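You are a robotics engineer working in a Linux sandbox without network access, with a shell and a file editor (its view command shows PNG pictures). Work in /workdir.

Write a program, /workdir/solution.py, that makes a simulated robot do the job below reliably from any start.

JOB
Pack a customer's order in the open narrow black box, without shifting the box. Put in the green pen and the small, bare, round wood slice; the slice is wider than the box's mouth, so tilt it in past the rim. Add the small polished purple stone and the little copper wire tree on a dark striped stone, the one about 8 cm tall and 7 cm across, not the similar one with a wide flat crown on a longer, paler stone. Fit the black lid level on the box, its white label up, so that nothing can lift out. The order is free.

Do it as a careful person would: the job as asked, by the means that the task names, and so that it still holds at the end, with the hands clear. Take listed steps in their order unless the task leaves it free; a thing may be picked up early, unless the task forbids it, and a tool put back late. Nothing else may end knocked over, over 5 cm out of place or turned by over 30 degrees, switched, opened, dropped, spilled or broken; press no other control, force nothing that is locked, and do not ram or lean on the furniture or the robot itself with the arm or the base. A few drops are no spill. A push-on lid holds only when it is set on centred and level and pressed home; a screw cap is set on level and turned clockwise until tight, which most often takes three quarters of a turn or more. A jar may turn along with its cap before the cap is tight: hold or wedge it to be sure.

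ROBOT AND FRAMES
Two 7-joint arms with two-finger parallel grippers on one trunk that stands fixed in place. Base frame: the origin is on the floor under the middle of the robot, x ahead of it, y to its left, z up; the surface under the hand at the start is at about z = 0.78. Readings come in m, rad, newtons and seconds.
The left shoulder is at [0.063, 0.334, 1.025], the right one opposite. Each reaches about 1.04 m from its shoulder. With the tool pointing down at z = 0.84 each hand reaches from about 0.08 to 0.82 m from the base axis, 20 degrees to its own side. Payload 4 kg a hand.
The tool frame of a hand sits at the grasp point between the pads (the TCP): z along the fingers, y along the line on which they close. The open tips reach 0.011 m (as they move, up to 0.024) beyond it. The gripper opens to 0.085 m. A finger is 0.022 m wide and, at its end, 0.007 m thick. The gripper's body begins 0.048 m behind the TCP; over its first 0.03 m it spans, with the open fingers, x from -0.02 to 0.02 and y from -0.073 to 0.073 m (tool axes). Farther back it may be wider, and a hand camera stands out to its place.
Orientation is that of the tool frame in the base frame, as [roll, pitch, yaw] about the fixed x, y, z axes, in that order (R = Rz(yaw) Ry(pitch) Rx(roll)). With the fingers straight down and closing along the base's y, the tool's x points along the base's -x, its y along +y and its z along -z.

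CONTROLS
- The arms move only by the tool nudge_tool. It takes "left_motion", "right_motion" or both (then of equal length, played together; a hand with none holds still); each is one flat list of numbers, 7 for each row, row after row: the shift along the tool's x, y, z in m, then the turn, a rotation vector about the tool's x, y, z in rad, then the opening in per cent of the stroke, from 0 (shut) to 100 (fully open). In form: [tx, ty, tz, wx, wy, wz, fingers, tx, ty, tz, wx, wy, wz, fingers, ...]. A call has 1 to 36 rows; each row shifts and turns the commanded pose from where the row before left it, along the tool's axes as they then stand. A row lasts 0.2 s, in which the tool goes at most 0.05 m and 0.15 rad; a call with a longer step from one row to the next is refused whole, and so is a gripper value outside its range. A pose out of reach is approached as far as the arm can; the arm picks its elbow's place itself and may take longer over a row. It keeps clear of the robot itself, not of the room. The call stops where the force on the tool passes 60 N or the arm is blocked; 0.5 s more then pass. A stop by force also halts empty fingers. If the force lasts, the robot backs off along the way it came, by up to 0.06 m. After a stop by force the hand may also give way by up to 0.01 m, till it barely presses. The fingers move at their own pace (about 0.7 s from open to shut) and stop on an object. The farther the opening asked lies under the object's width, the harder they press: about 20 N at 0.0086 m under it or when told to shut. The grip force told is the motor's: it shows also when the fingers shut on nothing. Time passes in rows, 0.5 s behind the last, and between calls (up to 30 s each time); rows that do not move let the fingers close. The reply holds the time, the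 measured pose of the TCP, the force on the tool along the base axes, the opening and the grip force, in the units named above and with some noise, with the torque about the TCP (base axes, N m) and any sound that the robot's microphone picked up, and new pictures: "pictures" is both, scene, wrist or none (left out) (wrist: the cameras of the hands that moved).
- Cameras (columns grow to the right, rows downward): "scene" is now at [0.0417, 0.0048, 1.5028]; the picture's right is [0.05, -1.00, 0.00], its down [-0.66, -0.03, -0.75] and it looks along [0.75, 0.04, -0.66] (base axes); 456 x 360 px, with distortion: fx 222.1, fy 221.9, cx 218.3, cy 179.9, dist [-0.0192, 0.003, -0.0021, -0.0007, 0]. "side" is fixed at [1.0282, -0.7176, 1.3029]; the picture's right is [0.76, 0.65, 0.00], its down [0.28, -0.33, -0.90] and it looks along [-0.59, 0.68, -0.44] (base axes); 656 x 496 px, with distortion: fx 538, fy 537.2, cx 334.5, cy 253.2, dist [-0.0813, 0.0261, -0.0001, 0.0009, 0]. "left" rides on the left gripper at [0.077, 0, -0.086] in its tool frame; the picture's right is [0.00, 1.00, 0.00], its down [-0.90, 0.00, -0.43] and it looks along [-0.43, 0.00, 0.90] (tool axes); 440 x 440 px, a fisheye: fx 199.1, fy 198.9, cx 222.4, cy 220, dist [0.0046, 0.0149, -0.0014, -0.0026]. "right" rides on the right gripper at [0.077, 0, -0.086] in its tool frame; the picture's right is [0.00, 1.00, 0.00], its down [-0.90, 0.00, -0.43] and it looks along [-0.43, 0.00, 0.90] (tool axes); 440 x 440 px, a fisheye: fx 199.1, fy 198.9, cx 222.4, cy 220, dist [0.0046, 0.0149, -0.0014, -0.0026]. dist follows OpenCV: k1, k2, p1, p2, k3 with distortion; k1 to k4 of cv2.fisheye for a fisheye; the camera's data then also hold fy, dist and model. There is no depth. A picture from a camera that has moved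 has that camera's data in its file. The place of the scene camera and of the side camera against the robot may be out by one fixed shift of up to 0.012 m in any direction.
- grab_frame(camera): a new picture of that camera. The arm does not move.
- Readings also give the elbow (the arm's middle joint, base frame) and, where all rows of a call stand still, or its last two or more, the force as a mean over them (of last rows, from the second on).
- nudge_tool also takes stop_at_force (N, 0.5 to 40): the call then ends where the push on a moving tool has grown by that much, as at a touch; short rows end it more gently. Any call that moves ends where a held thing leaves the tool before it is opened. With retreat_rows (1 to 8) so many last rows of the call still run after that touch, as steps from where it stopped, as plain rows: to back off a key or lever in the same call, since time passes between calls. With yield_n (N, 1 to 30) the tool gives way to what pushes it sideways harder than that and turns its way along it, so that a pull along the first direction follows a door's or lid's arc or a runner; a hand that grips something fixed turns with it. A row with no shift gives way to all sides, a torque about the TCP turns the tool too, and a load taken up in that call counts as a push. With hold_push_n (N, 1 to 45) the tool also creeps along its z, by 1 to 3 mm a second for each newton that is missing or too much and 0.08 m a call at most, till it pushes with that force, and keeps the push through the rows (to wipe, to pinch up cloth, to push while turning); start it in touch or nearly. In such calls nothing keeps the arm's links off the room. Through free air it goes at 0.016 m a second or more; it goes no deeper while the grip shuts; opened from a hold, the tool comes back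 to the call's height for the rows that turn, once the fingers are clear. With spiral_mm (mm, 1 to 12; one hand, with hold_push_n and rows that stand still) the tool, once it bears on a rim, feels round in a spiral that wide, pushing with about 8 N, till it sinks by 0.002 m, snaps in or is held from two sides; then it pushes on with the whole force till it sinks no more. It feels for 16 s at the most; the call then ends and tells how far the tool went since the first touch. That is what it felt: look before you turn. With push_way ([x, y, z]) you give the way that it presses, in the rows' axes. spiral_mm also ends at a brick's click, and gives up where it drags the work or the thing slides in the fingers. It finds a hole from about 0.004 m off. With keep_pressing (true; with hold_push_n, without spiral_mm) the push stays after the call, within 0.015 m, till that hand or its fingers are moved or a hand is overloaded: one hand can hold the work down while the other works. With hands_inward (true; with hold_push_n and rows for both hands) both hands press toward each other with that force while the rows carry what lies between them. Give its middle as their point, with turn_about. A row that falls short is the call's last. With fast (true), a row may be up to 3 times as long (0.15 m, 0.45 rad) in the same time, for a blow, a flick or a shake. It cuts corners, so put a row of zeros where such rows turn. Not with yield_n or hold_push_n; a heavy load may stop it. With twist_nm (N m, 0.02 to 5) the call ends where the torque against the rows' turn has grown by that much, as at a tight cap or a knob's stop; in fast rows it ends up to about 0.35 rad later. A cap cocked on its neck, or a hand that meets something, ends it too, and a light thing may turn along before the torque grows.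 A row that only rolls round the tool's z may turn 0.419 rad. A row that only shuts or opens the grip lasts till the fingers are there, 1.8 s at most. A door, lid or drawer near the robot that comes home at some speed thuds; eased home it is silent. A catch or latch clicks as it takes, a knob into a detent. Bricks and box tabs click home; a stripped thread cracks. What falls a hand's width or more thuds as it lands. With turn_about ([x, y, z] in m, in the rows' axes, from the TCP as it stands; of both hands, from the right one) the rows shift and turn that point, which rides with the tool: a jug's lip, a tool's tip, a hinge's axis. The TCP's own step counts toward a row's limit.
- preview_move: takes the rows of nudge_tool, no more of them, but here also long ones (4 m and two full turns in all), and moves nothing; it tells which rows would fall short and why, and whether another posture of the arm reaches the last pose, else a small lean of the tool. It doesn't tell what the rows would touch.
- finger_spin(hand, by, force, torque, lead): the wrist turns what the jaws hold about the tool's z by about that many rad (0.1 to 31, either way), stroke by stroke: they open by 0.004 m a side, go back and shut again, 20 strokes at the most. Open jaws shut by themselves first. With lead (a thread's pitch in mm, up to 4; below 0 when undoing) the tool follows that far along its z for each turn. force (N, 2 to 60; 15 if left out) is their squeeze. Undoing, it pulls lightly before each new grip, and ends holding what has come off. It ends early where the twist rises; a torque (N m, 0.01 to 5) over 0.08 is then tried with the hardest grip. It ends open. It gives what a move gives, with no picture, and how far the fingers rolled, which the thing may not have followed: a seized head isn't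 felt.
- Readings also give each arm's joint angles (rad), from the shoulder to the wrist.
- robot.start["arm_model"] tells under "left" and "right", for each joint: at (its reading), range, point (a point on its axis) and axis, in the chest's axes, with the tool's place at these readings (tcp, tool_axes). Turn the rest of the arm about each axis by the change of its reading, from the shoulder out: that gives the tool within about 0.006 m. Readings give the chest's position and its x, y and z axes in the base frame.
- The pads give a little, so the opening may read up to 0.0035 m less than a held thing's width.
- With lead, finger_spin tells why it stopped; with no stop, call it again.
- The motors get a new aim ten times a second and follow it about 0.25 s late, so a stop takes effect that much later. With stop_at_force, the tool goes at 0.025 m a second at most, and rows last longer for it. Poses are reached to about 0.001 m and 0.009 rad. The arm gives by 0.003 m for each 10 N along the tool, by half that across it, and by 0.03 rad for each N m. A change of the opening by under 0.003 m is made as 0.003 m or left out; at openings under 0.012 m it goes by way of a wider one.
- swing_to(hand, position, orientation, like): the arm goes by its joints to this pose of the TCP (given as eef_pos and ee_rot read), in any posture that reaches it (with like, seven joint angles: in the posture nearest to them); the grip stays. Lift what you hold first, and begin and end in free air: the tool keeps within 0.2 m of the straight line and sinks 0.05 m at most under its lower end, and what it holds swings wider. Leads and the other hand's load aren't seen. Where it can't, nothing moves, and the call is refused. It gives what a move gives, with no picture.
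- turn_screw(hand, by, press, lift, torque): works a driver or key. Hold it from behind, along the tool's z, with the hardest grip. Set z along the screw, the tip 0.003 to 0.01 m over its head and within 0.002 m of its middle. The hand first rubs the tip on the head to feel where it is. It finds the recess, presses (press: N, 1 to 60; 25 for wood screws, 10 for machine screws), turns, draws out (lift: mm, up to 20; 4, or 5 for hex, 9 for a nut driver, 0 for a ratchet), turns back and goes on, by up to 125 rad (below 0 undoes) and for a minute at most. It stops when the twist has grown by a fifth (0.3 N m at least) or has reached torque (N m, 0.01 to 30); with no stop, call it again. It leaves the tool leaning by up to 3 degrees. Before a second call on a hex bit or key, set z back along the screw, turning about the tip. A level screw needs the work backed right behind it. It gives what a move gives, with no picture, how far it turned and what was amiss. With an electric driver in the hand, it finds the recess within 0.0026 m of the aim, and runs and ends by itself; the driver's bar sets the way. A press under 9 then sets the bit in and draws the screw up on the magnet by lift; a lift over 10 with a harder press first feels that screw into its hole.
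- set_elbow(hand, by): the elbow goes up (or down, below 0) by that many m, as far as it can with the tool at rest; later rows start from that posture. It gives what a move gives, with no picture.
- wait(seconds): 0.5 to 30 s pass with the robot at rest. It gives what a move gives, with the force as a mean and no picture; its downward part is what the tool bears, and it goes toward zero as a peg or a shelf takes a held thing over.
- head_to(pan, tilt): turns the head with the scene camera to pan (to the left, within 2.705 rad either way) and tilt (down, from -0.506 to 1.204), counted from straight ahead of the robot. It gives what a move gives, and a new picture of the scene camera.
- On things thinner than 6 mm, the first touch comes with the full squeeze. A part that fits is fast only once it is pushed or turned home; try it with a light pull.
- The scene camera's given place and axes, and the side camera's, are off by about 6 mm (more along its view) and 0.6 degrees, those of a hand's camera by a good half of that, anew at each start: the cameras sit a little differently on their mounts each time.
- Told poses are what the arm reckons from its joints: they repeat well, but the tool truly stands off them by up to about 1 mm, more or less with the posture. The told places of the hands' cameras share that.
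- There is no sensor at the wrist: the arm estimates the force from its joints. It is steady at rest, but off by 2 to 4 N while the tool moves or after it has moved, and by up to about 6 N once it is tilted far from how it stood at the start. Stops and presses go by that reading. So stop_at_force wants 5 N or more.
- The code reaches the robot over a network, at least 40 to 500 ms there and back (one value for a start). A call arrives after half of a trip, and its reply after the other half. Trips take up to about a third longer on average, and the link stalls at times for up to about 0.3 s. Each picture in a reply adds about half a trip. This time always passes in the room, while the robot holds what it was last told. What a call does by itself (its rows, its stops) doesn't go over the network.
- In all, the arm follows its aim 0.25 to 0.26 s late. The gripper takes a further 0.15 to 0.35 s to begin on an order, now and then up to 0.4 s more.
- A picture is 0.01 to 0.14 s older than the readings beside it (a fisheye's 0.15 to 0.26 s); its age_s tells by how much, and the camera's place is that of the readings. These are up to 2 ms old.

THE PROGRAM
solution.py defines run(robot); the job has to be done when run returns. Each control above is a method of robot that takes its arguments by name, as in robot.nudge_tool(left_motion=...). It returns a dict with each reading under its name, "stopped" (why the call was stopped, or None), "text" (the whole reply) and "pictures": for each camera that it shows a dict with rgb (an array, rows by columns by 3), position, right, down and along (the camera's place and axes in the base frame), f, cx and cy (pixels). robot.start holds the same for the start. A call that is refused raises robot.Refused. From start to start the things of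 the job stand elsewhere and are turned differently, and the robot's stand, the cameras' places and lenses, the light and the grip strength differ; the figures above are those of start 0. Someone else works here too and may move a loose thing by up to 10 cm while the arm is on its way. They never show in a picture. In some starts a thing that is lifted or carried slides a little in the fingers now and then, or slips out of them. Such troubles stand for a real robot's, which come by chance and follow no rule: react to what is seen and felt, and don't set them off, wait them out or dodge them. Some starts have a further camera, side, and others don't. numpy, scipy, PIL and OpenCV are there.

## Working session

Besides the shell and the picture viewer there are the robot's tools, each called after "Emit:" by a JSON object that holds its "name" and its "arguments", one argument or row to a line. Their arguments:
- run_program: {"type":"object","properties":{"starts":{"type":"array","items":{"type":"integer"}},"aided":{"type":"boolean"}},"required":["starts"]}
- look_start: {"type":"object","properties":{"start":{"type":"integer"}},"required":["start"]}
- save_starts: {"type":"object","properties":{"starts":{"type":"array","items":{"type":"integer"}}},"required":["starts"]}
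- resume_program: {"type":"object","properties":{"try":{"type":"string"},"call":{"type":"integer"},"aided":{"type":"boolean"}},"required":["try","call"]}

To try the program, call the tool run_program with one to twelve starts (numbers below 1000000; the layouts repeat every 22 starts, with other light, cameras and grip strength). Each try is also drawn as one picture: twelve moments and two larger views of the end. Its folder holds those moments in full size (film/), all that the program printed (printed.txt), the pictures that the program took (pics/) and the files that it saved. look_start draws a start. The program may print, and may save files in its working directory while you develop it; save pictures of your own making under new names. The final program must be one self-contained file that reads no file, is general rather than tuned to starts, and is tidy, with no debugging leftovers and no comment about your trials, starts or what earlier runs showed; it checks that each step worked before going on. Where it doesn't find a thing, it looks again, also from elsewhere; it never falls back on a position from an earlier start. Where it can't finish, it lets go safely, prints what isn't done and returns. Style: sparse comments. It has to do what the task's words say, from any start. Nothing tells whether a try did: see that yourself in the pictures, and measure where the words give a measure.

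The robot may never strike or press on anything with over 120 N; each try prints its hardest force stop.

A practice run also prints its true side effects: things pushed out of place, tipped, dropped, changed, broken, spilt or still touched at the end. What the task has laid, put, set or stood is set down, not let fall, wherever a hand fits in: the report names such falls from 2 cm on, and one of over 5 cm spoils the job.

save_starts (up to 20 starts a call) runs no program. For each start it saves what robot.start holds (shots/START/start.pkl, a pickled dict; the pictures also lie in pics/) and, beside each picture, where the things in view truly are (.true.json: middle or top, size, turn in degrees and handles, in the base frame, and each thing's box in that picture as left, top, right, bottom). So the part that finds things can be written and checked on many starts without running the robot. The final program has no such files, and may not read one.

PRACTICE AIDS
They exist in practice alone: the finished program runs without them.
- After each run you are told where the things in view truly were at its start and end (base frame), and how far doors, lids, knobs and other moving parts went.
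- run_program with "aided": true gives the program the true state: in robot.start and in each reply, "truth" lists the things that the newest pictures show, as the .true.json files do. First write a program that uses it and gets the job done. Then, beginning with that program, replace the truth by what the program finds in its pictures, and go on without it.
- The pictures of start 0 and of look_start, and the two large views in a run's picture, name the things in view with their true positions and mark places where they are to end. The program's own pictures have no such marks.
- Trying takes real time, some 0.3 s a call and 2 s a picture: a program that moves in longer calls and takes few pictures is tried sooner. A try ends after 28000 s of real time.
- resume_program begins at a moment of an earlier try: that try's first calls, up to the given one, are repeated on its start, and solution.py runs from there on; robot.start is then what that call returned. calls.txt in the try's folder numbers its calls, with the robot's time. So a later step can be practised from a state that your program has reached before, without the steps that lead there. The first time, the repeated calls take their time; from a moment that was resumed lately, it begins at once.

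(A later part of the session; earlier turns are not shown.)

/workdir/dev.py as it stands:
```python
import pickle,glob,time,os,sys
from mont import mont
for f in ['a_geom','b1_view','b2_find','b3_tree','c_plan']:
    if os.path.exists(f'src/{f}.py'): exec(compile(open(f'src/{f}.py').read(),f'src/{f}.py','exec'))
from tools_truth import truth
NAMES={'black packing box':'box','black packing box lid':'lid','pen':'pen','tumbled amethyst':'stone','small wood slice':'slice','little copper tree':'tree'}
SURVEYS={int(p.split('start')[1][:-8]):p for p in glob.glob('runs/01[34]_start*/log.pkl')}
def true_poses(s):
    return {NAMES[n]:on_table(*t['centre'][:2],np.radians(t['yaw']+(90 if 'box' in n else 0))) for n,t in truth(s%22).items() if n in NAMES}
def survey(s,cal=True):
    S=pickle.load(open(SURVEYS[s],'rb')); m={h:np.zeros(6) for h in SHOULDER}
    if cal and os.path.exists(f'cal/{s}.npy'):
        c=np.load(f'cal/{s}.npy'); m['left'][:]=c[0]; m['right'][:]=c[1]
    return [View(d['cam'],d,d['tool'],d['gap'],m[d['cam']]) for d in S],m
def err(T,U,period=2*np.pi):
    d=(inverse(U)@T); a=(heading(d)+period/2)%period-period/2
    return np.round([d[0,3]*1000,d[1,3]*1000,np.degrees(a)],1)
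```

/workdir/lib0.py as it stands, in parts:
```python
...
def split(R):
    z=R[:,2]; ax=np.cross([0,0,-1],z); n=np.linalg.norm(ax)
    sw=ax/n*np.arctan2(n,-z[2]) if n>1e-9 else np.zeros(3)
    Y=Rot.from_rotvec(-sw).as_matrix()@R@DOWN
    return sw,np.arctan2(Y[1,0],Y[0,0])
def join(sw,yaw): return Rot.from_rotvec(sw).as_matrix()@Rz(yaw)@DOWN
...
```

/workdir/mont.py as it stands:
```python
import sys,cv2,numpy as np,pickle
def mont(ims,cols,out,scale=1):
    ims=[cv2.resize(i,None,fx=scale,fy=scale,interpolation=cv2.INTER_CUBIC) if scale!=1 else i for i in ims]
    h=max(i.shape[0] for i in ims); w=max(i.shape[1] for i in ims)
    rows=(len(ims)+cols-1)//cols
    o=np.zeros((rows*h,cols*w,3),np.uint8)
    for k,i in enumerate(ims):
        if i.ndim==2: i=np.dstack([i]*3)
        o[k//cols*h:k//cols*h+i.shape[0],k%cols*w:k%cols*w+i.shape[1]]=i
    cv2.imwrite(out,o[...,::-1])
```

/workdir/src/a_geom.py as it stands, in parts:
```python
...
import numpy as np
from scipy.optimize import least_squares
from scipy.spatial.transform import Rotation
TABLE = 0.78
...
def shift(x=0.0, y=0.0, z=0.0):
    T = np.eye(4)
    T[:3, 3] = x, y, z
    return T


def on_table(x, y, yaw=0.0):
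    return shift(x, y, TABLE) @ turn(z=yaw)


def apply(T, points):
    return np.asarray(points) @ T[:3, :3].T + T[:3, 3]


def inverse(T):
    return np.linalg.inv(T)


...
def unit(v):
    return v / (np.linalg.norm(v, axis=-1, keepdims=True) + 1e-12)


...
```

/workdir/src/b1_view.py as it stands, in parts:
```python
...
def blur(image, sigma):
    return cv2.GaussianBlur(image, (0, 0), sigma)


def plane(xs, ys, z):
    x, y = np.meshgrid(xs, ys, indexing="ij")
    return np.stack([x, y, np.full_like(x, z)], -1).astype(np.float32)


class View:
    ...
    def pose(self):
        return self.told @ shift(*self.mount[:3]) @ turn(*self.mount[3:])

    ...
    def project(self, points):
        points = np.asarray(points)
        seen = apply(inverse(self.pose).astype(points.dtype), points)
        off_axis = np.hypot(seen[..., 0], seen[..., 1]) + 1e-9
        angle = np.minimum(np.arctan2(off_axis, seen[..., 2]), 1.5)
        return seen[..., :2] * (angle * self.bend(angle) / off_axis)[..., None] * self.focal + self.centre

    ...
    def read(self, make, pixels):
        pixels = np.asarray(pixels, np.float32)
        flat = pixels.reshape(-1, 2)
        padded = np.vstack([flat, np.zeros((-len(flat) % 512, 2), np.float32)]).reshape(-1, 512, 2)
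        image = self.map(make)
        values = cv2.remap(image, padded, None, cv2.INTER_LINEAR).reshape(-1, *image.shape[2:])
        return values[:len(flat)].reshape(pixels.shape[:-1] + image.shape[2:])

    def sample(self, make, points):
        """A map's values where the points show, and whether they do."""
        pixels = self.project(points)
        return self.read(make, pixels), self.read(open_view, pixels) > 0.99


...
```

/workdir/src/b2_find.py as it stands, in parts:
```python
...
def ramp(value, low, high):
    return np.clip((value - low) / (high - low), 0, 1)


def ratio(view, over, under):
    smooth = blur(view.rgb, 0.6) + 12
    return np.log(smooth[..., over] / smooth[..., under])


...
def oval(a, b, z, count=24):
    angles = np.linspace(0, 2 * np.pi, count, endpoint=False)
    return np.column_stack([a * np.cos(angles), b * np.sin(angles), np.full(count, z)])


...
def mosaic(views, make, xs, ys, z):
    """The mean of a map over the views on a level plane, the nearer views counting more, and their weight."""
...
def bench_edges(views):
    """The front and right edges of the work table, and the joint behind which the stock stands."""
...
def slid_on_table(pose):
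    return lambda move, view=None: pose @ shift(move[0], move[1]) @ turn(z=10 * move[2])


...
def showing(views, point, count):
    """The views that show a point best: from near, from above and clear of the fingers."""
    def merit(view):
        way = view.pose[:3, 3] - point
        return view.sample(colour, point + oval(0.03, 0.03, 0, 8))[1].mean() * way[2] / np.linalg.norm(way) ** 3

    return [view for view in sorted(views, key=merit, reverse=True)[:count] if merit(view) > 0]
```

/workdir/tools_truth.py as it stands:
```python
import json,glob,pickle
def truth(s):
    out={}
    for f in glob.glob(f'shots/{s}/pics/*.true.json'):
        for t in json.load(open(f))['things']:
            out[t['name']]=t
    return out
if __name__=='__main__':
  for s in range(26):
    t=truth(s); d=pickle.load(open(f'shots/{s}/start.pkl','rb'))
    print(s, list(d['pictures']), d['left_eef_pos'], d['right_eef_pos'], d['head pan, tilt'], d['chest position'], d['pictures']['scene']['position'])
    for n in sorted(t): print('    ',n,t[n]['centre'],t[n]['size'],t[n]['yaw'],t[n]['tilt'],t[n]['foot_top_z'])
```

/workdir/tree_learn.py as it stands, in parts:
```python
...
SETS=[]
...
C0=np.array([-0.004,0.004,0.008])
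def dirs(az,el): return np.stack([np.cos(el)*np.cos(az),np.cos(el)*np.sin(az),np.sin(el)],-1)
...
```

View /workdir/v/a.png

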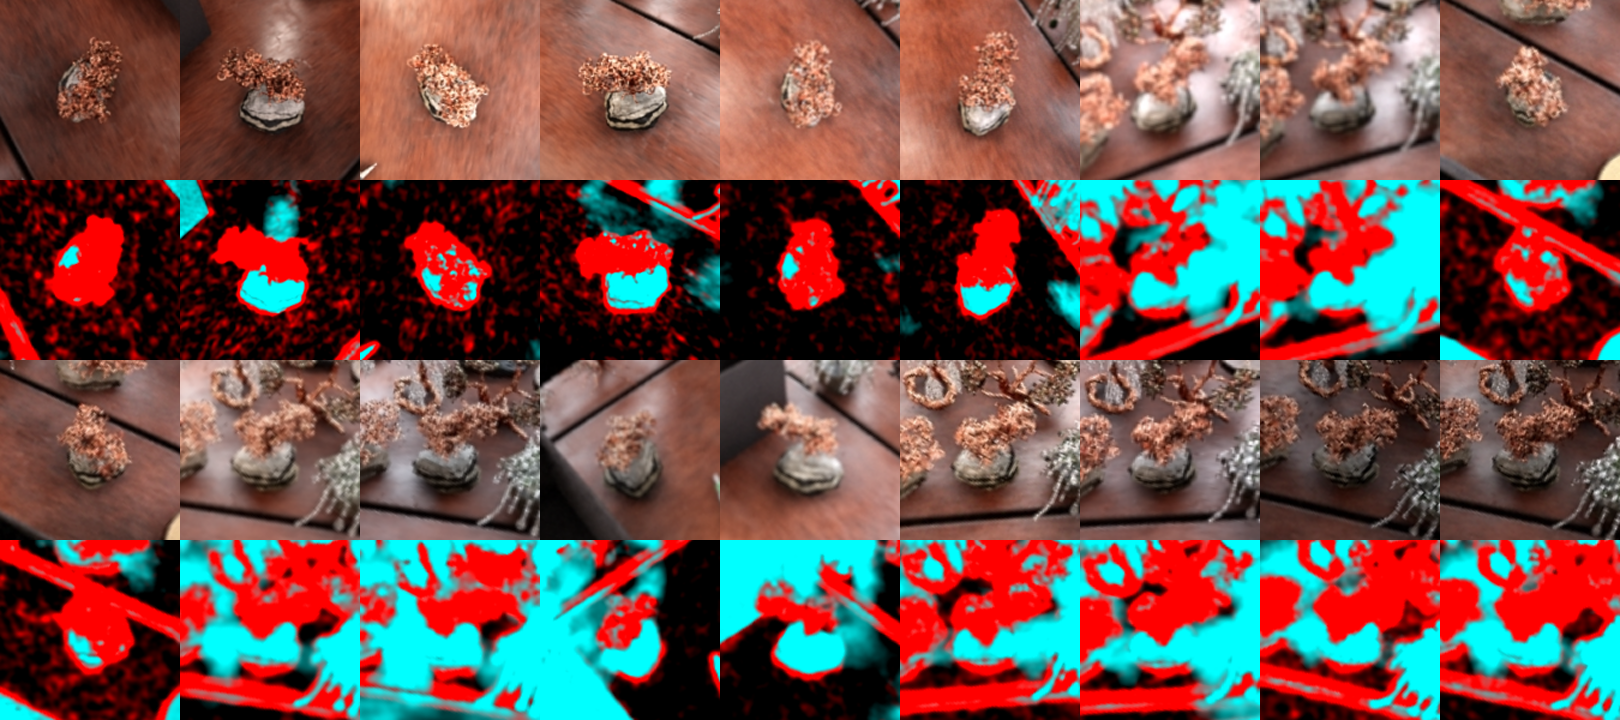

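```bash
cd /workdir && cat > tree_tables.py <<'EOF'
from tree_learn import *
rad=np.load('stone_rad.npy')
az=np.arange(0,360,20); el=np.array([0,16,32,48])
tab=np.round(map_coordinates(rad,np.meshgrid((el+15)/3,az/3,indexing='ij'),order=1,mode='nearest')*1000).astype(int)
def surface(tab,AZd,ELd):
    t=np.column_stack([tab,tab[:,0]])/1000
    r=map_coordinates(t,[ELd/16,AZd/20],order=1,mode='nearest'); U=dirs(np.radians(AZd),np.radians(ELd)); return C0+U*r[...,None],U
A_,E_=np.meshgrid(np.arange(0,360,6.),np.arange(48,-1,-4.))
# crown balls from the carved hull
C=H['C']; g=np.stack(np.meshgrid(np.arange(93)*.001-.046,np.arange(93)*.001-.046,np.arange(86)*.001,indexing='ij'),-1)[::2,::2,44::2]; c=C[::2,::2,44::2]
tgt=np.clip((c-0.8)/0.1,-1,1)*ramp(g[...,2],0.043,0.052); tgt=np.where(tgt<0,tgt,tgt)
x=np.array([[-0.02,-0.002,0.06,0.012],[-0.007,-0.02,0.054,0.008],[-0.005,-0.004,0.06,0.013],[0.008,0.0,0.065,0.012],[0.022,0.003,0.066,0.011],[0.022,0.014,0.066,0.009]])
def f(x):
    x=x.reshape(-1,4)/1000; d=(np.linalg.norm(g[...,None,:]-x[:,:3],axis=-1)-x[:,3]).min(-1); return -(tgt/(1+np.exp(d/0.001))).sum()+30*(np.maximum(0.044-x[:,2]+x[:,3],0)*1000).sum()
balls=np.round(minimize(f,x.ravel()*1000,method='L-BFGS-B').x.reshape(-1,4)).astype(int); print(balls)
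def weights(v,T,S,U):
    w=unit(apply(inverse(T),v.pose[:3,3])-C0); rel=balls[:,:3]/1000-S[...,None,:]
    off=np.linalg.norm(rel-(rel@w)[...,None]*w,axis=-1)-balls[:,3]/1000
    return ramp(U@w,0.1,0.5)*ramp(off.min(-1),0,0.004)*v.sample(colour,apply(T,S))[1]
S,U=surface(tab,A_,E_)
for it in range(4):
    tot=np.zeros(A_.shape); n=tot+1e-3; data=[]
    for V,T in SETS:
        for v in V:
            I=v.sample(shade,apply(T,S))[0]; w=weights(v,T,S,U)
            if w.sum()<30: continue
            if it: 
                a=np.polyfit(alb.ravel(),I.ravel(),1,w=np.sqrt(w.ravel())); I=(I-a[1])/max(a[0],0.4)
            else: I=I-np.average(I,weights=w)
            tot=tot+I*w; n=n+w
    alb=np.where(n>0.3,tot/n,0); ok=n>0.3
    if it==0: sd=alb[ok].std()
    alb=alb/alb[ok].std()*sd
    for st in SETS:
        V,T=st; Ws=[weights(v,T,S,U)*ok for v in V]
        def cost(m):
            P=apply(slid_on_table(T)(m/1000),S); t=0
            for v,w in zip(V,Ws):
                if w.sum()<30: continue
                I=v.sample(shade,P)[0]; c=np.cov(I.ravel(),alb.ravel(),aweights=w.ravel()); t+=w.sum()*c[0,1]/np.sqrt(c[0,0]*c[1,1])
            return -t/sum(w.sum() for w in Ws)
        r=minimize(cost,np.zeros(3),method='Nelder-Mead',options=dict(initial_simplex=np.vstack([np.zeros(3),np.eye(3)]),xatol=0.05,fatol=1e-3)); st[1]=slid_on_table(T)(r.x/1000); print(it,np.round(r.x,1),round(-r.fun,3),end=' | ')
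    print()
from scipy.ndimage import distance_transform_edt
idx=distance_transform_edt(~ok,return_distances=False,return_indices=True); alb=alb[tuple(idx)]
lo,hi=np.percentile(alb,[2,97]); dig=np.clip(np.round((alb-lo)/(hi-lo)*9),0,9).astype(int)
print(tab); print('\n'.join(''.join(map(str,r)) for r in dig))
EOF
python3 tree_tables.py
```

```text
[[-13   0  58  14]
 [ -6 -11  54  10]
 [  3  -1  59  15]
 [ 12   5  66  15]
 [ 19   5  58  13]
 [ 21   8  66  12]]
0 [ 0.1  0.7 -0.1] 0.863 | 0 [-0.4 -0.6  0.2] 0.874 | 0 [ 0.1 -0.5  0.2] 0.884 | 
1 [-0.1 -0.1 -0.5] 0.867 | 1 [-0.1 -0.1  0.1] 0.893 | 1 [ 0.  -0.   0.2] 0.888 | 
2 [-0.  -0.1 -0.4] 0.867 | 2 [-0.1 -0.1 -0.3] 0.897 | 2 [-0.1 -0.1 -0. ] 0.89 | 
3 [-0.1 -0.1 -0.1] 0.867 | 3 [-0.  -0.1 -0.1] 0.899 | 3 [-0.1 -0.1 -0.2] 0.891 | 
[[29 28 30 30 26 24 25 26 27 31 33 31 29 27 27 27 29 32]
 [27 27 28 27 24 23 23 24 25 28 30 29 25 24 26 26 26 27]
 [24 25 26 24 22 21 21 21 23 25 28 27 25 24 26 26 24 24]
 [25 25 24 23 21 20 20 20 22 26 29 31 29 28 29 28 25 24]]
899988888998878999999999987789999999898888888888888888888888
889988888888889999999989998878999999998899888888878888888788
788867888878888887777766788887999999999999887888877787888777
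667788788789765553223222346887899999999999877887767677777778
778788766677413310011221223477889999999888877787668766776677
453258775233346631111232466435888889988888776687768876543222
211124351256678875211356778764457888888887544566546752222111
312122111477777887644666667777545668877765323665324422555555
222356226666555776556653225777776666555555434666434225778777
110135568633111344234420001346775667765666653344344346566552
321001257400000111000000000013432347742344322333333223122223
542000001111211222100000000111102224321111224544444322344555
641011100122322222211110001111112332222222235654445544566555
```

```bash
cd /workdir && cat > src/b3_tree.py <<'EOF'


# ---------------------------------------------------------------- finding the tree

# The striped stone, from a point inside it: its radius in mm for every 20 degrees round and 16 degrees up,
# and its shade for every 6 degrees round and, from 48 degrees up, every 4 degrees down.
BASE_MIDDLE = np.array([-0.004, 0.004, 0.008])
BASE_RADII = """
29 28 30 30 26 24 25 26 27 31 33 31 29 27 27 27 29 32
27 27 28 27 24 23 23 24 25 28 30 29 25 24 26 26 26 27
24 25 26 24 22 21 21 21 23 25 28 27 25 24 26 26 24 24
25 25 24 23 21 20 20 20 22 26 29 31 29 28 29 28 25 24"""
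BASE_SHADES = """
899988888998878999999999987789999999898888888888888888888888
889988888888889999999989998878999999998899888888878888888788
788867888878888887777766788887999999999999887888877787888777
667788788789765553223222346887899999999999877887767677777778
778788766677413310011221223477889999999888877787668766776677
453258775233346631111232466435888889988888776687768876543222
211124351256678875211356778764457888888887544566546752222111
312122111477777887644666667777545668877765323665324422555555
222356226666555776556653225777776666555555434666434225778777
110135568633111344234420001346775667765666653344344346566552
321001257400000111000000000013432347742344322333333223122223
542000001111211222100000000111102224321111224544444322344555
641011100122322222211110001111112332222222235654445544566555"""
# The copper crown as balls: x, y, z and radius.
CROWN = np.array([(-16, -2, 59, 13), (-7, -16, 55, 10), (-2, -2, 61, 15), (11, 3, 66, 14), (22, 7, 67, 12)]) / 1000


@lru_cache(maxsize=None)
def base_surface():
    """Points on the tree's stone, with their outward directions and shades."""
    radii = np.array([row.split() for row in BASE_RADII.strip().splitlines()], float) / 1000
    shades = np.array([list(row) for row in BASE_SHADES.split()], float).ravel()
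    around, up = (a.ravel() for a in np.meshgrid(np.arange(0.0, 360, 6), np.arange(48.0, -1, -4)))
    radius = map_coordinates(np.column_stack([radii, radii[:, 0]]), [up / 16, around / 20], order=1)
    outward = Rotation.from_euler("yz", np.column_stack([-up, around]), degrees=True).apply([1, 0, 0])
    return BASE_MIDDLE + outward * radius[:, None], outward, shades


def shade(view):
    return np.log(view.rgb[..., 1] + 20)


def grey(view):
    return ramp(ratio(view, 0, 1), 0.32, 0.16)


def copper(view):
    brightness = np.log(view.rgb.sum(2) + 60)
    roughness = blur(np.sqrt(abs(brightness - blur(brightness, 1.5))), 1.3) ** 2
    return ramp(roughness, 0.015, 0.05) * ramp(blur(ratio(view, 0, 1), 1.0), 0.13, 0.26)


class TreeProbe:
    """The points of the tree that one view shows, for poses near the given one."""

    def __init__(self, view, pose, every=1):
        points, outward, shades = (a[::every] for a in base_surface())
        eye = apply(inverse(pose), view.pose[:3, 3])

        def beside(spots, balls):
            sight, offset = unit(spots - eye)[:, None], balls[:, :3] - spots[:, None]
            return (np.linalg.norm(np.cross(offset, sight), axis=-1) - balls[:, 3]).min(1)

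        def shown(spots):
            return view.sample(colour, apply(pose, spots))[1]

        weight = ramp(outward @ unit(eye), 0.1, 0.5) * ramp(beside(points, CROWN), 0, 0.004) * shown(points)
        across = unit(np.cross(eye, [0.01, 0, 1]))
        ring = oval(1, 1, 0, 12)[:, :2] @ [across, np.cross(unit(eye), across)]
        inner, outer = (np.vstack([ball[:3] + ring * (ball[3] + margin) for ball in CROWN]) for margin in (-0.004, 0.005))
        outer = outer[(beside(outer, CROWN) > 0.004) & (beside(outer, np.array([[*BASE_MIDDLE, 0.034]])) > 0)]
        parts = points[weight > 0], inner[shown(inner)], outer[shown(outer)]
        self.view, self.points, self.cuts = view, np.vstack(parts), np.cumsum([len(p) for p in parts[:2]])
        self.amount = weight.sum() * every
        self.weight = weight[weight > 0] / max(weight.sum(), 1e-6)
        self.shades = shades[weight > 0] - shades[weight > 0] @ self.weight

    def scores(self, poses):
        """How well stripes, grey stone and copper crown fit each pose, from about 0 to 1."""
        points = self.points @ poses[:, :3, :3].transpose(0, 2, 1) + poses[:, None, :3, 3]
        base, inner, outer = np.split(self.view.project(points.astype(np.float32)), self.cuts, axis=1)
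        seen = self.view.read(shade, base)
        seen = seen - (seen @ self.weight)[:, None]
        spread = (seen ** 2 @ self.weight + 0.01) * (self.shades ** 2 @ self.weight + 0.5)
        stripes = seen @ (self.shades * self.weight) / np.sqrt(spread)
        crown = sum(share * self.view.read(copper, part).sum(1) / (part.shape[1] + 1)
                    for share, part in ((1.0, inner), (-0.6, outer)) if part.size)
        return 0.6 * stripes + 0.15 * self.view.read(grey, base) @ self.weight + 0.3 * crown


def tree_scores(probes, poses):
    """poses holds a stack of poses for each probe."""
    shares = [min(probe.amount, 150) for probe in probes]
    return sum(s * p.scores(np.array(T)) for s, p, T in zip(shares, probes, poses) if s > 5) / (sum(shares) + 5)


def fit_tree(views, place, count=3):
    """Finds the move for which place(move, view) fits the tree best; also its score."""
    move, score = np.zeros(count), 0.0
    around = np.array(list(product((0, -1, 1), repeat=count)))
    for step in (0.003, 0.0015, 0.0007, 0.0003):
        probes = [TreeProbe(view, place(move, view)) for view in views]
        for _ in range(6):
            moves = move + step * around * np.append(np.ones(count - 1), 3)
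            scores = np.atleast_1d(tree_scores(probes, [[place(m, view) for m in moves] for view in views]))
            move, score = moves[scores.argmax()], scores.max()
            if scores.argmax() == 0:
                break
    return move, score


def tree_candidates(views, area, count=10):
    """The likeliest poses among the places that show something coppery above something grey."""
    xs, ys = (np.arange(low - 0.02, high + 0.02, 0.004) for low, high in (area[:2], area[2:]))
    crowns, bases = (mosaic(views, tint, xs, ys, TABLE + z)[0] for tint, z in ((copper, 0.062), (grey, 0.018)))
    likely = blur(crowns, 2.5) * (blur(bases, 2.5) + 0.1)
    offsets = np.array([shift(x, y) for x, y in product(np.arange(-0.016, 0.017, 0.004), repeat=2)])
    found = []
    for _ in range(count):
        i, j = np.unravel_index(likely.argmax(), likely.shape)
        if likely[i, j] < 0.06:
            break
        likely[max(i - 7, 0):i + 8, max(j - 7, 0):j + 8] = 0
        near = showing(views, np.array([xs[i], ys[j], TABLE + 0.03]), 4)
        for yaw in np.radians(np.arange(0, 360, 20)):
            poses = offsets @ on_table(xs[i], ys[j], yaw)
            probes = [TreeProbe(view, poses[len(poses) // 2], every=2) for view in near]
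            scores = np.atleast_1d(tree_scores(probes, [poses] * len(near)))
            found.append((scores.max(), poses[scores.argmax()]))
    return [pose for _, pose in sorted(found, key=lambda f: -f[0])[:8]]
EOF
sed -i 's/^from scipy.optimize import least_squares/from scipy.ndimage import map_coordinates\nfrom scipy.optimize import least_squares/' src/a_geom.py
cat > t15.py <<'EOF'
from dev import *
for s in sorted(SURVEYS):
    V,m=survey(s); T=true_poses(s)['tree']; e=bench_edges(V); t=time.time(); R=[]
    for c in tree_candidates(V,(e[0],e[1]+0.12,e[2],0.55),25):
        mv,sc=fit_tree(showing(V,apply(c,(0,0,0.03)),6),slid_on_table(c)); R.append((sc,slid_on_table(c)(mv)))
    R.sort(key=lambda r:-r[0]); other=[r for r in R if np.linalg.norm((r[1]-T)[:2,3])>0.02]; wrong=[r for r in R if abs(err(r[1],T)[2])>30]
    t=time.time()-t
    # best anywhere else
    O=[]
    for ar in ((e[1],e[1]+0.12,e[2],T[1,3]-0.07),(e[1],e[1]+0.12,T[1,3]+0.07,0.55)):
      for c in tree_candidates(V,ar,8)[:3]:
        mv,sc=fit_tree(showing(V,apply(c,(0,0,0.03)),6),slid_on_table(c)); O.append((round(sc,2),np.round(c[:2,3]-(e[1]-0.716,e[2]+0.478),2).tolist()))
    print(s,np.round(T[:2,3],2),err(R[0][1],T),'%.2f'%R[0][0],'wrong yaw %.2f'%(wrong[0][0] if wrong else 0),'else',max(O),'%.0fs'%t)
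EOF
python3 t15.py
```

```text
0 [ 0.76 -0.  ] [-0.8  1.  -5.5] 0.75 wrong yaw 0.63 else (np.float64(0.54), [0.87, 0.55]) 4s
1 [0.66 0.06] [1.4 0.6 1.5] 0.84 wrong yaw 0.53 else (np.float64(0.53), [0.78, 0.32]) 4s
2 [0.67 0.09] [ 0.3  0.7 -0. ] 0.77 wrong yaw 0.59 else (np.float64(0.52), [0.78, 0.31]) 3s
3 [0.81 0.1 ] [ 1.   1.8 -3.6] 0.71 wrong yaw 0.65 else (np.float64(0.53), [0.78, 0.33]) 3s
4 [0.55 0.04] [ 1.   0.8 -0.5] 0.80 wrong yaw 0.55 else (np.float64(0.52), [0.78, 0.32]) 3s
5 [0.81 0.1 ] [-0.2  1.9 -5.8] 0.69 wrong yaw 0.64 else (np.float64(0.55), [0.76, 0.12]) 4s
6 [ 0.64 -0.14] [ 2.5  1.  -0.2] 0.77 wrong yaw 0.53 else (np.float64(0.53), [0.87, 0.55]) 3s
7 [0.76 0.05] [ 0.2 -0.3 -3.4] 0.73 wrong yaw 0.64 else (np.float64(0.52), [0.78, 0.32]) 4s
8 [0.76 0.1 ] [1.9 1.5 0.7] 0.72 wrong yaw 0.62 else (np.float64(0.51), [0.78, 0.32]) 4s
9 [0.6  0.03] [-0.4 -0.1 -0.8] 0.81 wrong yaw 0.52 else (np.float64(0.52), [0.78, 0.32]) 4s
10 [0.76 0.05] [ 0.1  1.1 -3.5] 0.75 wrong yaw 0.64 else (np.float64(0.51), [0.76, 0.12]) 4s
11 [0.76 0.1 ] [-0.1 -1.1 -2.3] 0.73 wrong yaw 0.63 else (np.float64(0.55), [0.76, 0.12]) 4s
```

```bash
cd /workdir && cat > t16.py <<'EOF'
from dev import *
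from scipy.ndimage import gaussian_filter
def clear(view):
    b=np.log(view.rgb.sum(2)+60); rough=blur(np.sqrt(abs(b-blur(b,1.5))),1.0)**2
    return ramp(rough,0.03,0.018)*ramp(blur(ratio(view,0,1)-ratio(view,1,2),1.0),0.04,0.09)
ims=[]
for s in (0,2,8,5):
    V,m=survey(s); e=bench_edges(V); t=time.time()
    xs,ys,zs=np.arange(e[1]+0.16,e[1]-0.08,-0.005),np.arange(0.6,-0.55,-0.005),np.arange(0.005,0.26,0.005)
    P=np.stack([plane(xs,ys,TABLE+z) for z in zs],2); votes=np.zeros(P.shape[:3])
    for v in V:
        c,ok=v.sample(clear,P); votes+=c*ok*(np.linalg.norm(P-v.pose[:3,3],axis=-1)<0.5)
    occ=gaussian_filter(np.minimum(votes,1.5),0.8)<0.6
    h=np.where(occ.any(2),(occ*zs).max(2),0); print(time.time()-t)
    a=cv2.applyColorMap((h/0.26*255).astype(np.uint8),cv2.COLORMAP_JET)[...,::-1]
    f=np.concatenate([occ[:,:,k] for k in (3,13)]).astype(np.uint8)*200
    a=np.vstack([a,np.dstack([f]*3)]).copy(); a[32::len(xs),::4]=255
    ims.append(cv2.resize(a,None,fx=3,fy=3,interpolation=0))
v=V[14]; ims.append(v.picture['rgb']); ims.append((v.map(clear)*255).astype(np.uint8))
mont(ims,2,'v/a.png')
EOF
python3 t16.py
```

```text
0.7448551654815674
0.7194254398345947
0.6757447719573975
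0.6858999729156494
```

View /workdir/v/a.png

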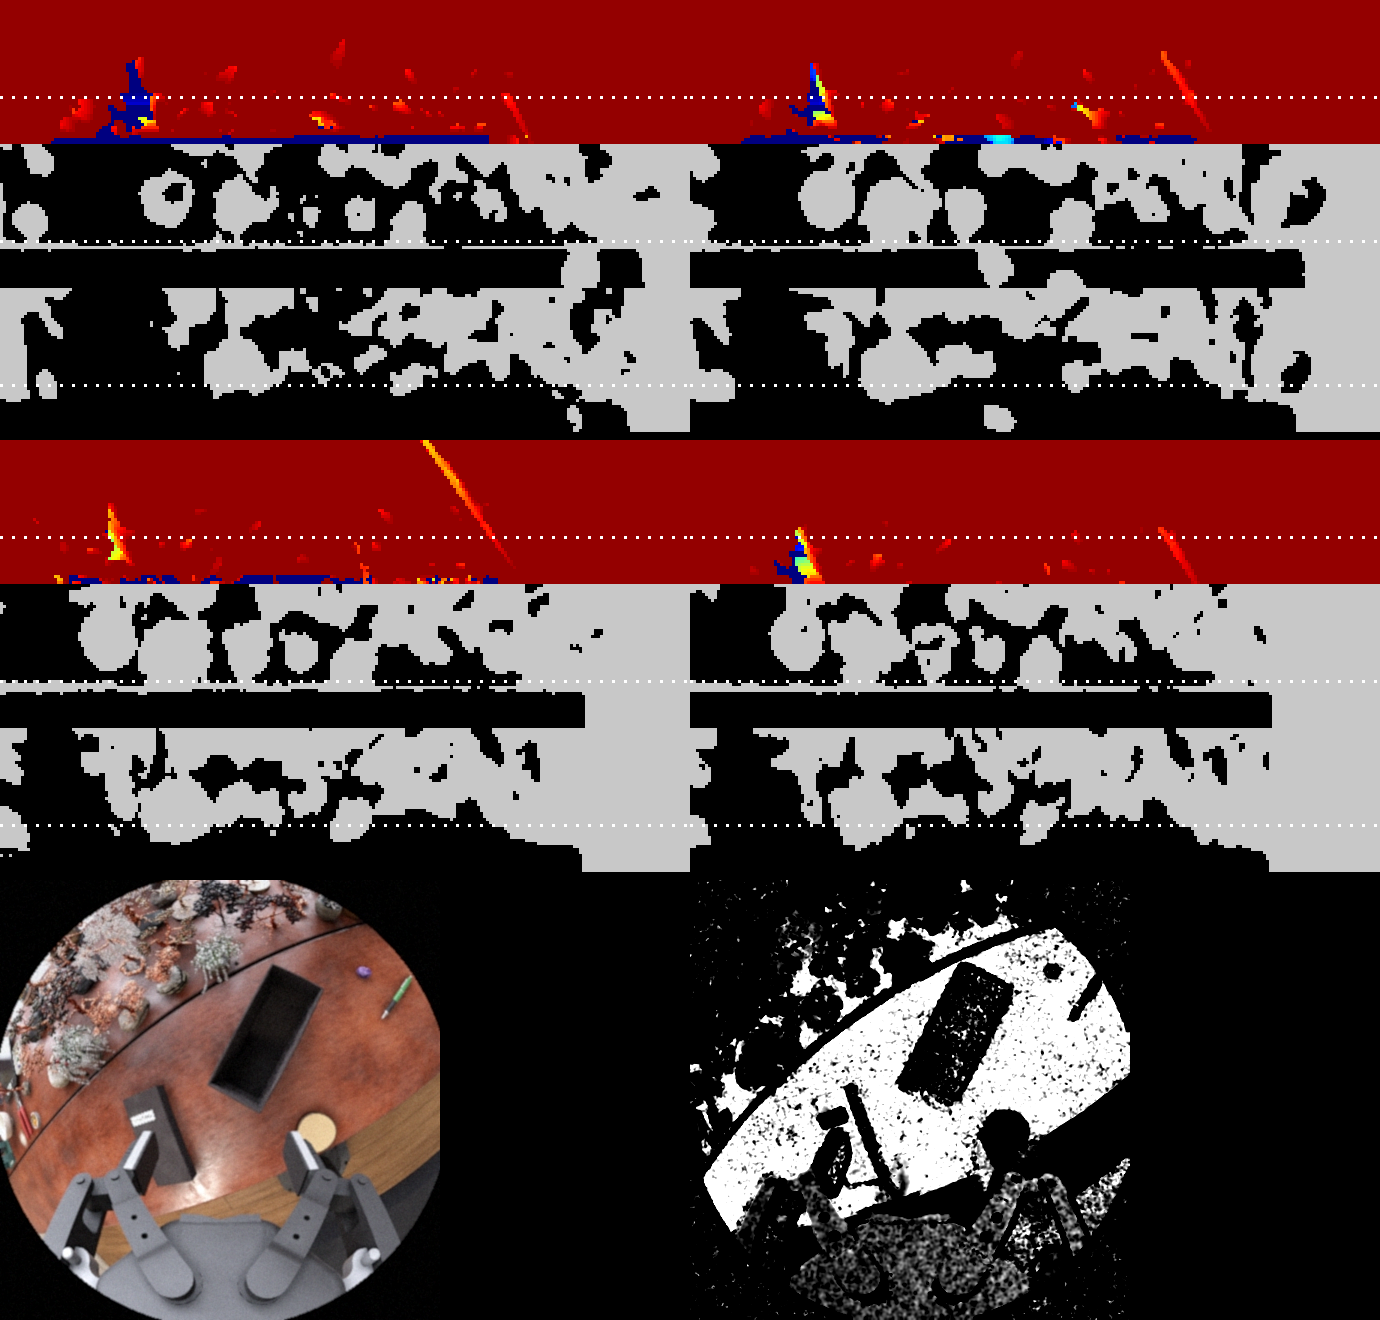

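```bash
cd /workdir && ls runs/006_start12; head -c 2500 runs/006_start12/printed.txt; tail -5 runs/006_start12/calls.txt
```

```text
calls.txt
film
film.png
log.pkl
log.txt
pics
printed.txt
solution.py
102 0.005 0.055  gap 0.03 0.0269 44.2 moved [1. 2. 3.] -7.0 11 lifted [-10.  12.   5.] -6.0 24
102 0.018 0.055  gap 0.03 0.026 43.9 moved [2. 2. 3.] -6.0 13 lifted [-9. 14.  7.] -5.0 28
102 -0.01 0.055  gap 0.0308 0.0216 41.8 moved [2. 3. 3.] 0.0 11 lifted [-5. 15.  4.] 20.0 37
102 0.005 0.066  gap 0.028 0.0269 44.2 moved [ 1. -1.  1.] -5.0 3 lifted [-2.  3. 14.] -6.0 8
12 0.002 0.055  gap 0.0 0.0 33.8 moved [92. 38.  0.] 6.0 0 lifted [92. 38.  0.] 6.0 0
12 0.002 0.064  gap 0.0 0.0 35.4 moved [0. 0. 0.] 0.0 0 lifted [0. 0. 0.] 0.0 0
0 0.002 0.055  gap 0.0 0.0 24.5 moved [0. 0. 0.] 0.0 0 lifted [ 0.  0. -1.] 1.0 0
25 0.002 0.055  gap 0.0 0.0 35.2 moved [ 6. -4.  0.] 6.0 0 lifted [ 6. -4.  0.] 6.0 0
45 0.002 0.055  gap 0.0 0.0 33.6 moved [-12. -11.   0.] -7.0 4 lifted [-12. -11.   0.] -7.0 3
135 0.002 0.055  gap 0.0409 0.0409 43.7 moved [ 1. -0.  0.] 9.0 0 lifted [ 1. -0.  0.] 9.0 0
160 0.002 0.055  gap 0.0409 0.0409 43.4 moved [2. 0. 0.] 35.0 1 lifted [ 2. -1.  6.] 35.0 1
70 0.002 0.055  gap 0.0 0.0 26.9 moved [13.  3.  0.] -3.0 0 lifted [13.  3.  0.] -3.0 0
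119 145.3 s nudge_tool
120 145.4 s grab_frame
121 146.4 s nudge_tool
122 148.0 s nudge_tool
123 148.8 s nudge_tool
```

```bash
cd /workdir && cat runs/006_start12/log.txt | head -20; python3 -c "
import pickle
from mont import mont
S=pickle.load(open('runs/006_start12/log.pkl','rb')); print(type(S),len(S))
import glob,cv2
F=sorted(glob.glob('runs/006_start12/pics/*.png')); print([f[-13:] for f in F])
mont([cv2.imread(f)[...,::-1] for f in F[-20::4]],5,'v/a.png',0.8)
"
```

```text
right t=10.1 err [ 0.3 -0.5 -0.3] [0.002 0.002 0.002] F [0.2, 0.8, 1.0] gap 0.0851 0.1 None [-0.6 -0.   0.   1.6  0.   1.6 -2.5]
left t=12.3 err [ 0.7 -0.3  0.3] [0.002 0.002 0.001] F [1.2, -0.5, 1.0] gap 0.0851 0.0 None [ 0.3  0.8 -0.4  1.   0.3  1.4  2.5]
left t=16.3 err [-1.1 -0.4  0.2] [-0.    -0.003  0.004] F [0.9, -1.8, 0.7] gap 0.0851 0.1 None [ 0.5  0.8  0.1  1.  -0.1  1.3  0.4]
left t=19.2 err [-0.3  0.2  0.1] [ 0.001 -0.001 -0.006] F [0.2, 0.3, 1.1] gap 0.0851 0.0 None [ 0.5  0.9  0.1  1.1 -0.1  1.2  0.4]
left t=21.2 err [ 0.5 -5.1  8.4] [-0.019  0.006  0.002] F [-1.8, -3.1, 11.1] gap 0.03 43.8 None [ 0.5  0.9  0.1  1.1 -0.1  1.2  0.4]
left t=22.6 err [-0.3  4.1 -8.6] [ 0.017 -0.003  0.004] F [-1.1, -0.9, 1.4] gap 0.0269 44.2 None [ 0.5  0.9  0.1  1.1 -0.1  1.2  0.4]
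left t=23.7 err [ 0.8 -2.5  8.6] [-0.007 -0.006 -0.005] F [-2.8, -3.3, 12.2] gap 0.0263 43.8 None [ 0.5  0.9  0.1  1.1 -0.1  1.2  0.4]
left t=25.2 err [ 0.   3.2 -7.9] [0.009 0.003 0.004] F [1.6, 0.0, 0.4] gap 0.0851 0.3 None [ 0.5  0.9  0.1  1.1 -0.1  1.1  0.4]
left t=26.4 err [-0.3 -0.6 -0.4] [0.001 0.002 0.002] F [0.6, -0.4, 0.5] gap 0.0848 0.1 None [ 0.5  0.8  0.1  1.  -0.1  1.4  0.4]
left t=27.5 err [0.3 0.5 0.3] [-0.004 -0.001 -0.003] F [1.1, -0.7, 0.9] gap 0.0848 0.0 None [ 0.5  0.9  0.   0.9 -0.   1.3  0.6]
left t=30.4 err [-0.1  0.1 -0.2] [-0.004 -0.001 -0.001] F [0.2, 0.0, 1.3] gap 0.0848 0.0 None [ 0.5  0.9  0.1  1.  -0.1  1.2  0.6]
left t=32.4 err [-1.4 -4.7  7.6] [-0.004  0.008 -0.003] F [-2.6, -2.6, 10.6] gap 0.03 43.8 None [ 0.5  0.9  0.1  1.  -0.1  1.2  0.6]
left t=34.6 err [ 1.2  4.9 -7.3] [ 0.007 -0.002  0.006] F [0.9, -0.2, -1.9] gap 0.026 43.9 None [ 0.5  0.9  0.1  1.  -0.   1.2  0.6]
left t=35.6 err [ 1.1 -1.9  7.7] [ 0.008 -0.006 -0.001] F [-1.4, -0.7, 8.6] gap 0.0255 43.8 None [ 0.5  0.9  0.1  1.  -0.   1.2  0.6]
left t=37.9 err [-0.6  2.2 -7.9] [-0.01  -0.001  0.004] F [0.3, 0.1, 1.0] gap 0.0851 0.2 None [ 0.5  0.9  0.1  1.1 -0.1  1.2  0.6]
left t=39.2 err [ 0.3 -0.6  0.4] [ 0.005  0.005 -0.005] F [1.6, 0.3, 0.8] gap 0.0851 0.1 None [ 0.5  0.9  0.1  0.9 -0.   1.4  0.6]
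left t=40.4 err [-0.3  0.2 -0.1] [-0.004 -0.003  0.003] F [0.4, -0.5, 0.8] gap 0.0851 0.1 None [ 0.4  0.8  0.   1.  -0.   1.3  0.8]
left t=43.5 err [-0.3 -0.4  0.8] [ 0.005 -0.002 -0.005] F [-0.3, -0.8, 0.9] gap 0.0851 0.1 None [ 0.4  0.9  0.   1.1 -0.   1.2  0.8]
left t=45.9 err [-0.5 -2.1  7.8] [-0.015  0.011  0.006] F [-4.5, -1.9, 13.3] gap 0.0308 43.0 None [ 0.4  0.9  0.   1.  -0.   1.2  0.8]
left t=47.4 err [ 0.7  2.  -9.1] [ 0.015 -0.005 -0.   ] F [0.5, -0.7, 0.8] gap 0.0216 41.8 None [0.4 0.9 0.  1.  0.  1.2 0.8]
<class 'list'> 36
['/000_left.png', '000_right.png', '000_scene.png', '/000_side.png', '/005_left.png', '/010_left.png', '/013_left.png', '/017_left.png', '/022_left.png', '/024_left.png', '/029_left.png', '/034_left.png', '/036_left.png', '/041_left.png', '/046_left.png', '/048_left.png', '/053_left.png', '/059_left.png', '/061_left.png', '/066_left.png', '/070_left.png', '/073_left.png', '/077_left.png', '/083_left.png', '/085_left.png', '/090_left.png', '/095_left.png', '/097_left.png', '/101_left.png', '/106_left.png', '/108_left.png', '/113_left.png', '/117_left.png', '/120_left.png', '/124_left.png', '/129_left.png', '/131_left.png', '/135_left.png', '/140_left.png', '/142_left.png']
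```

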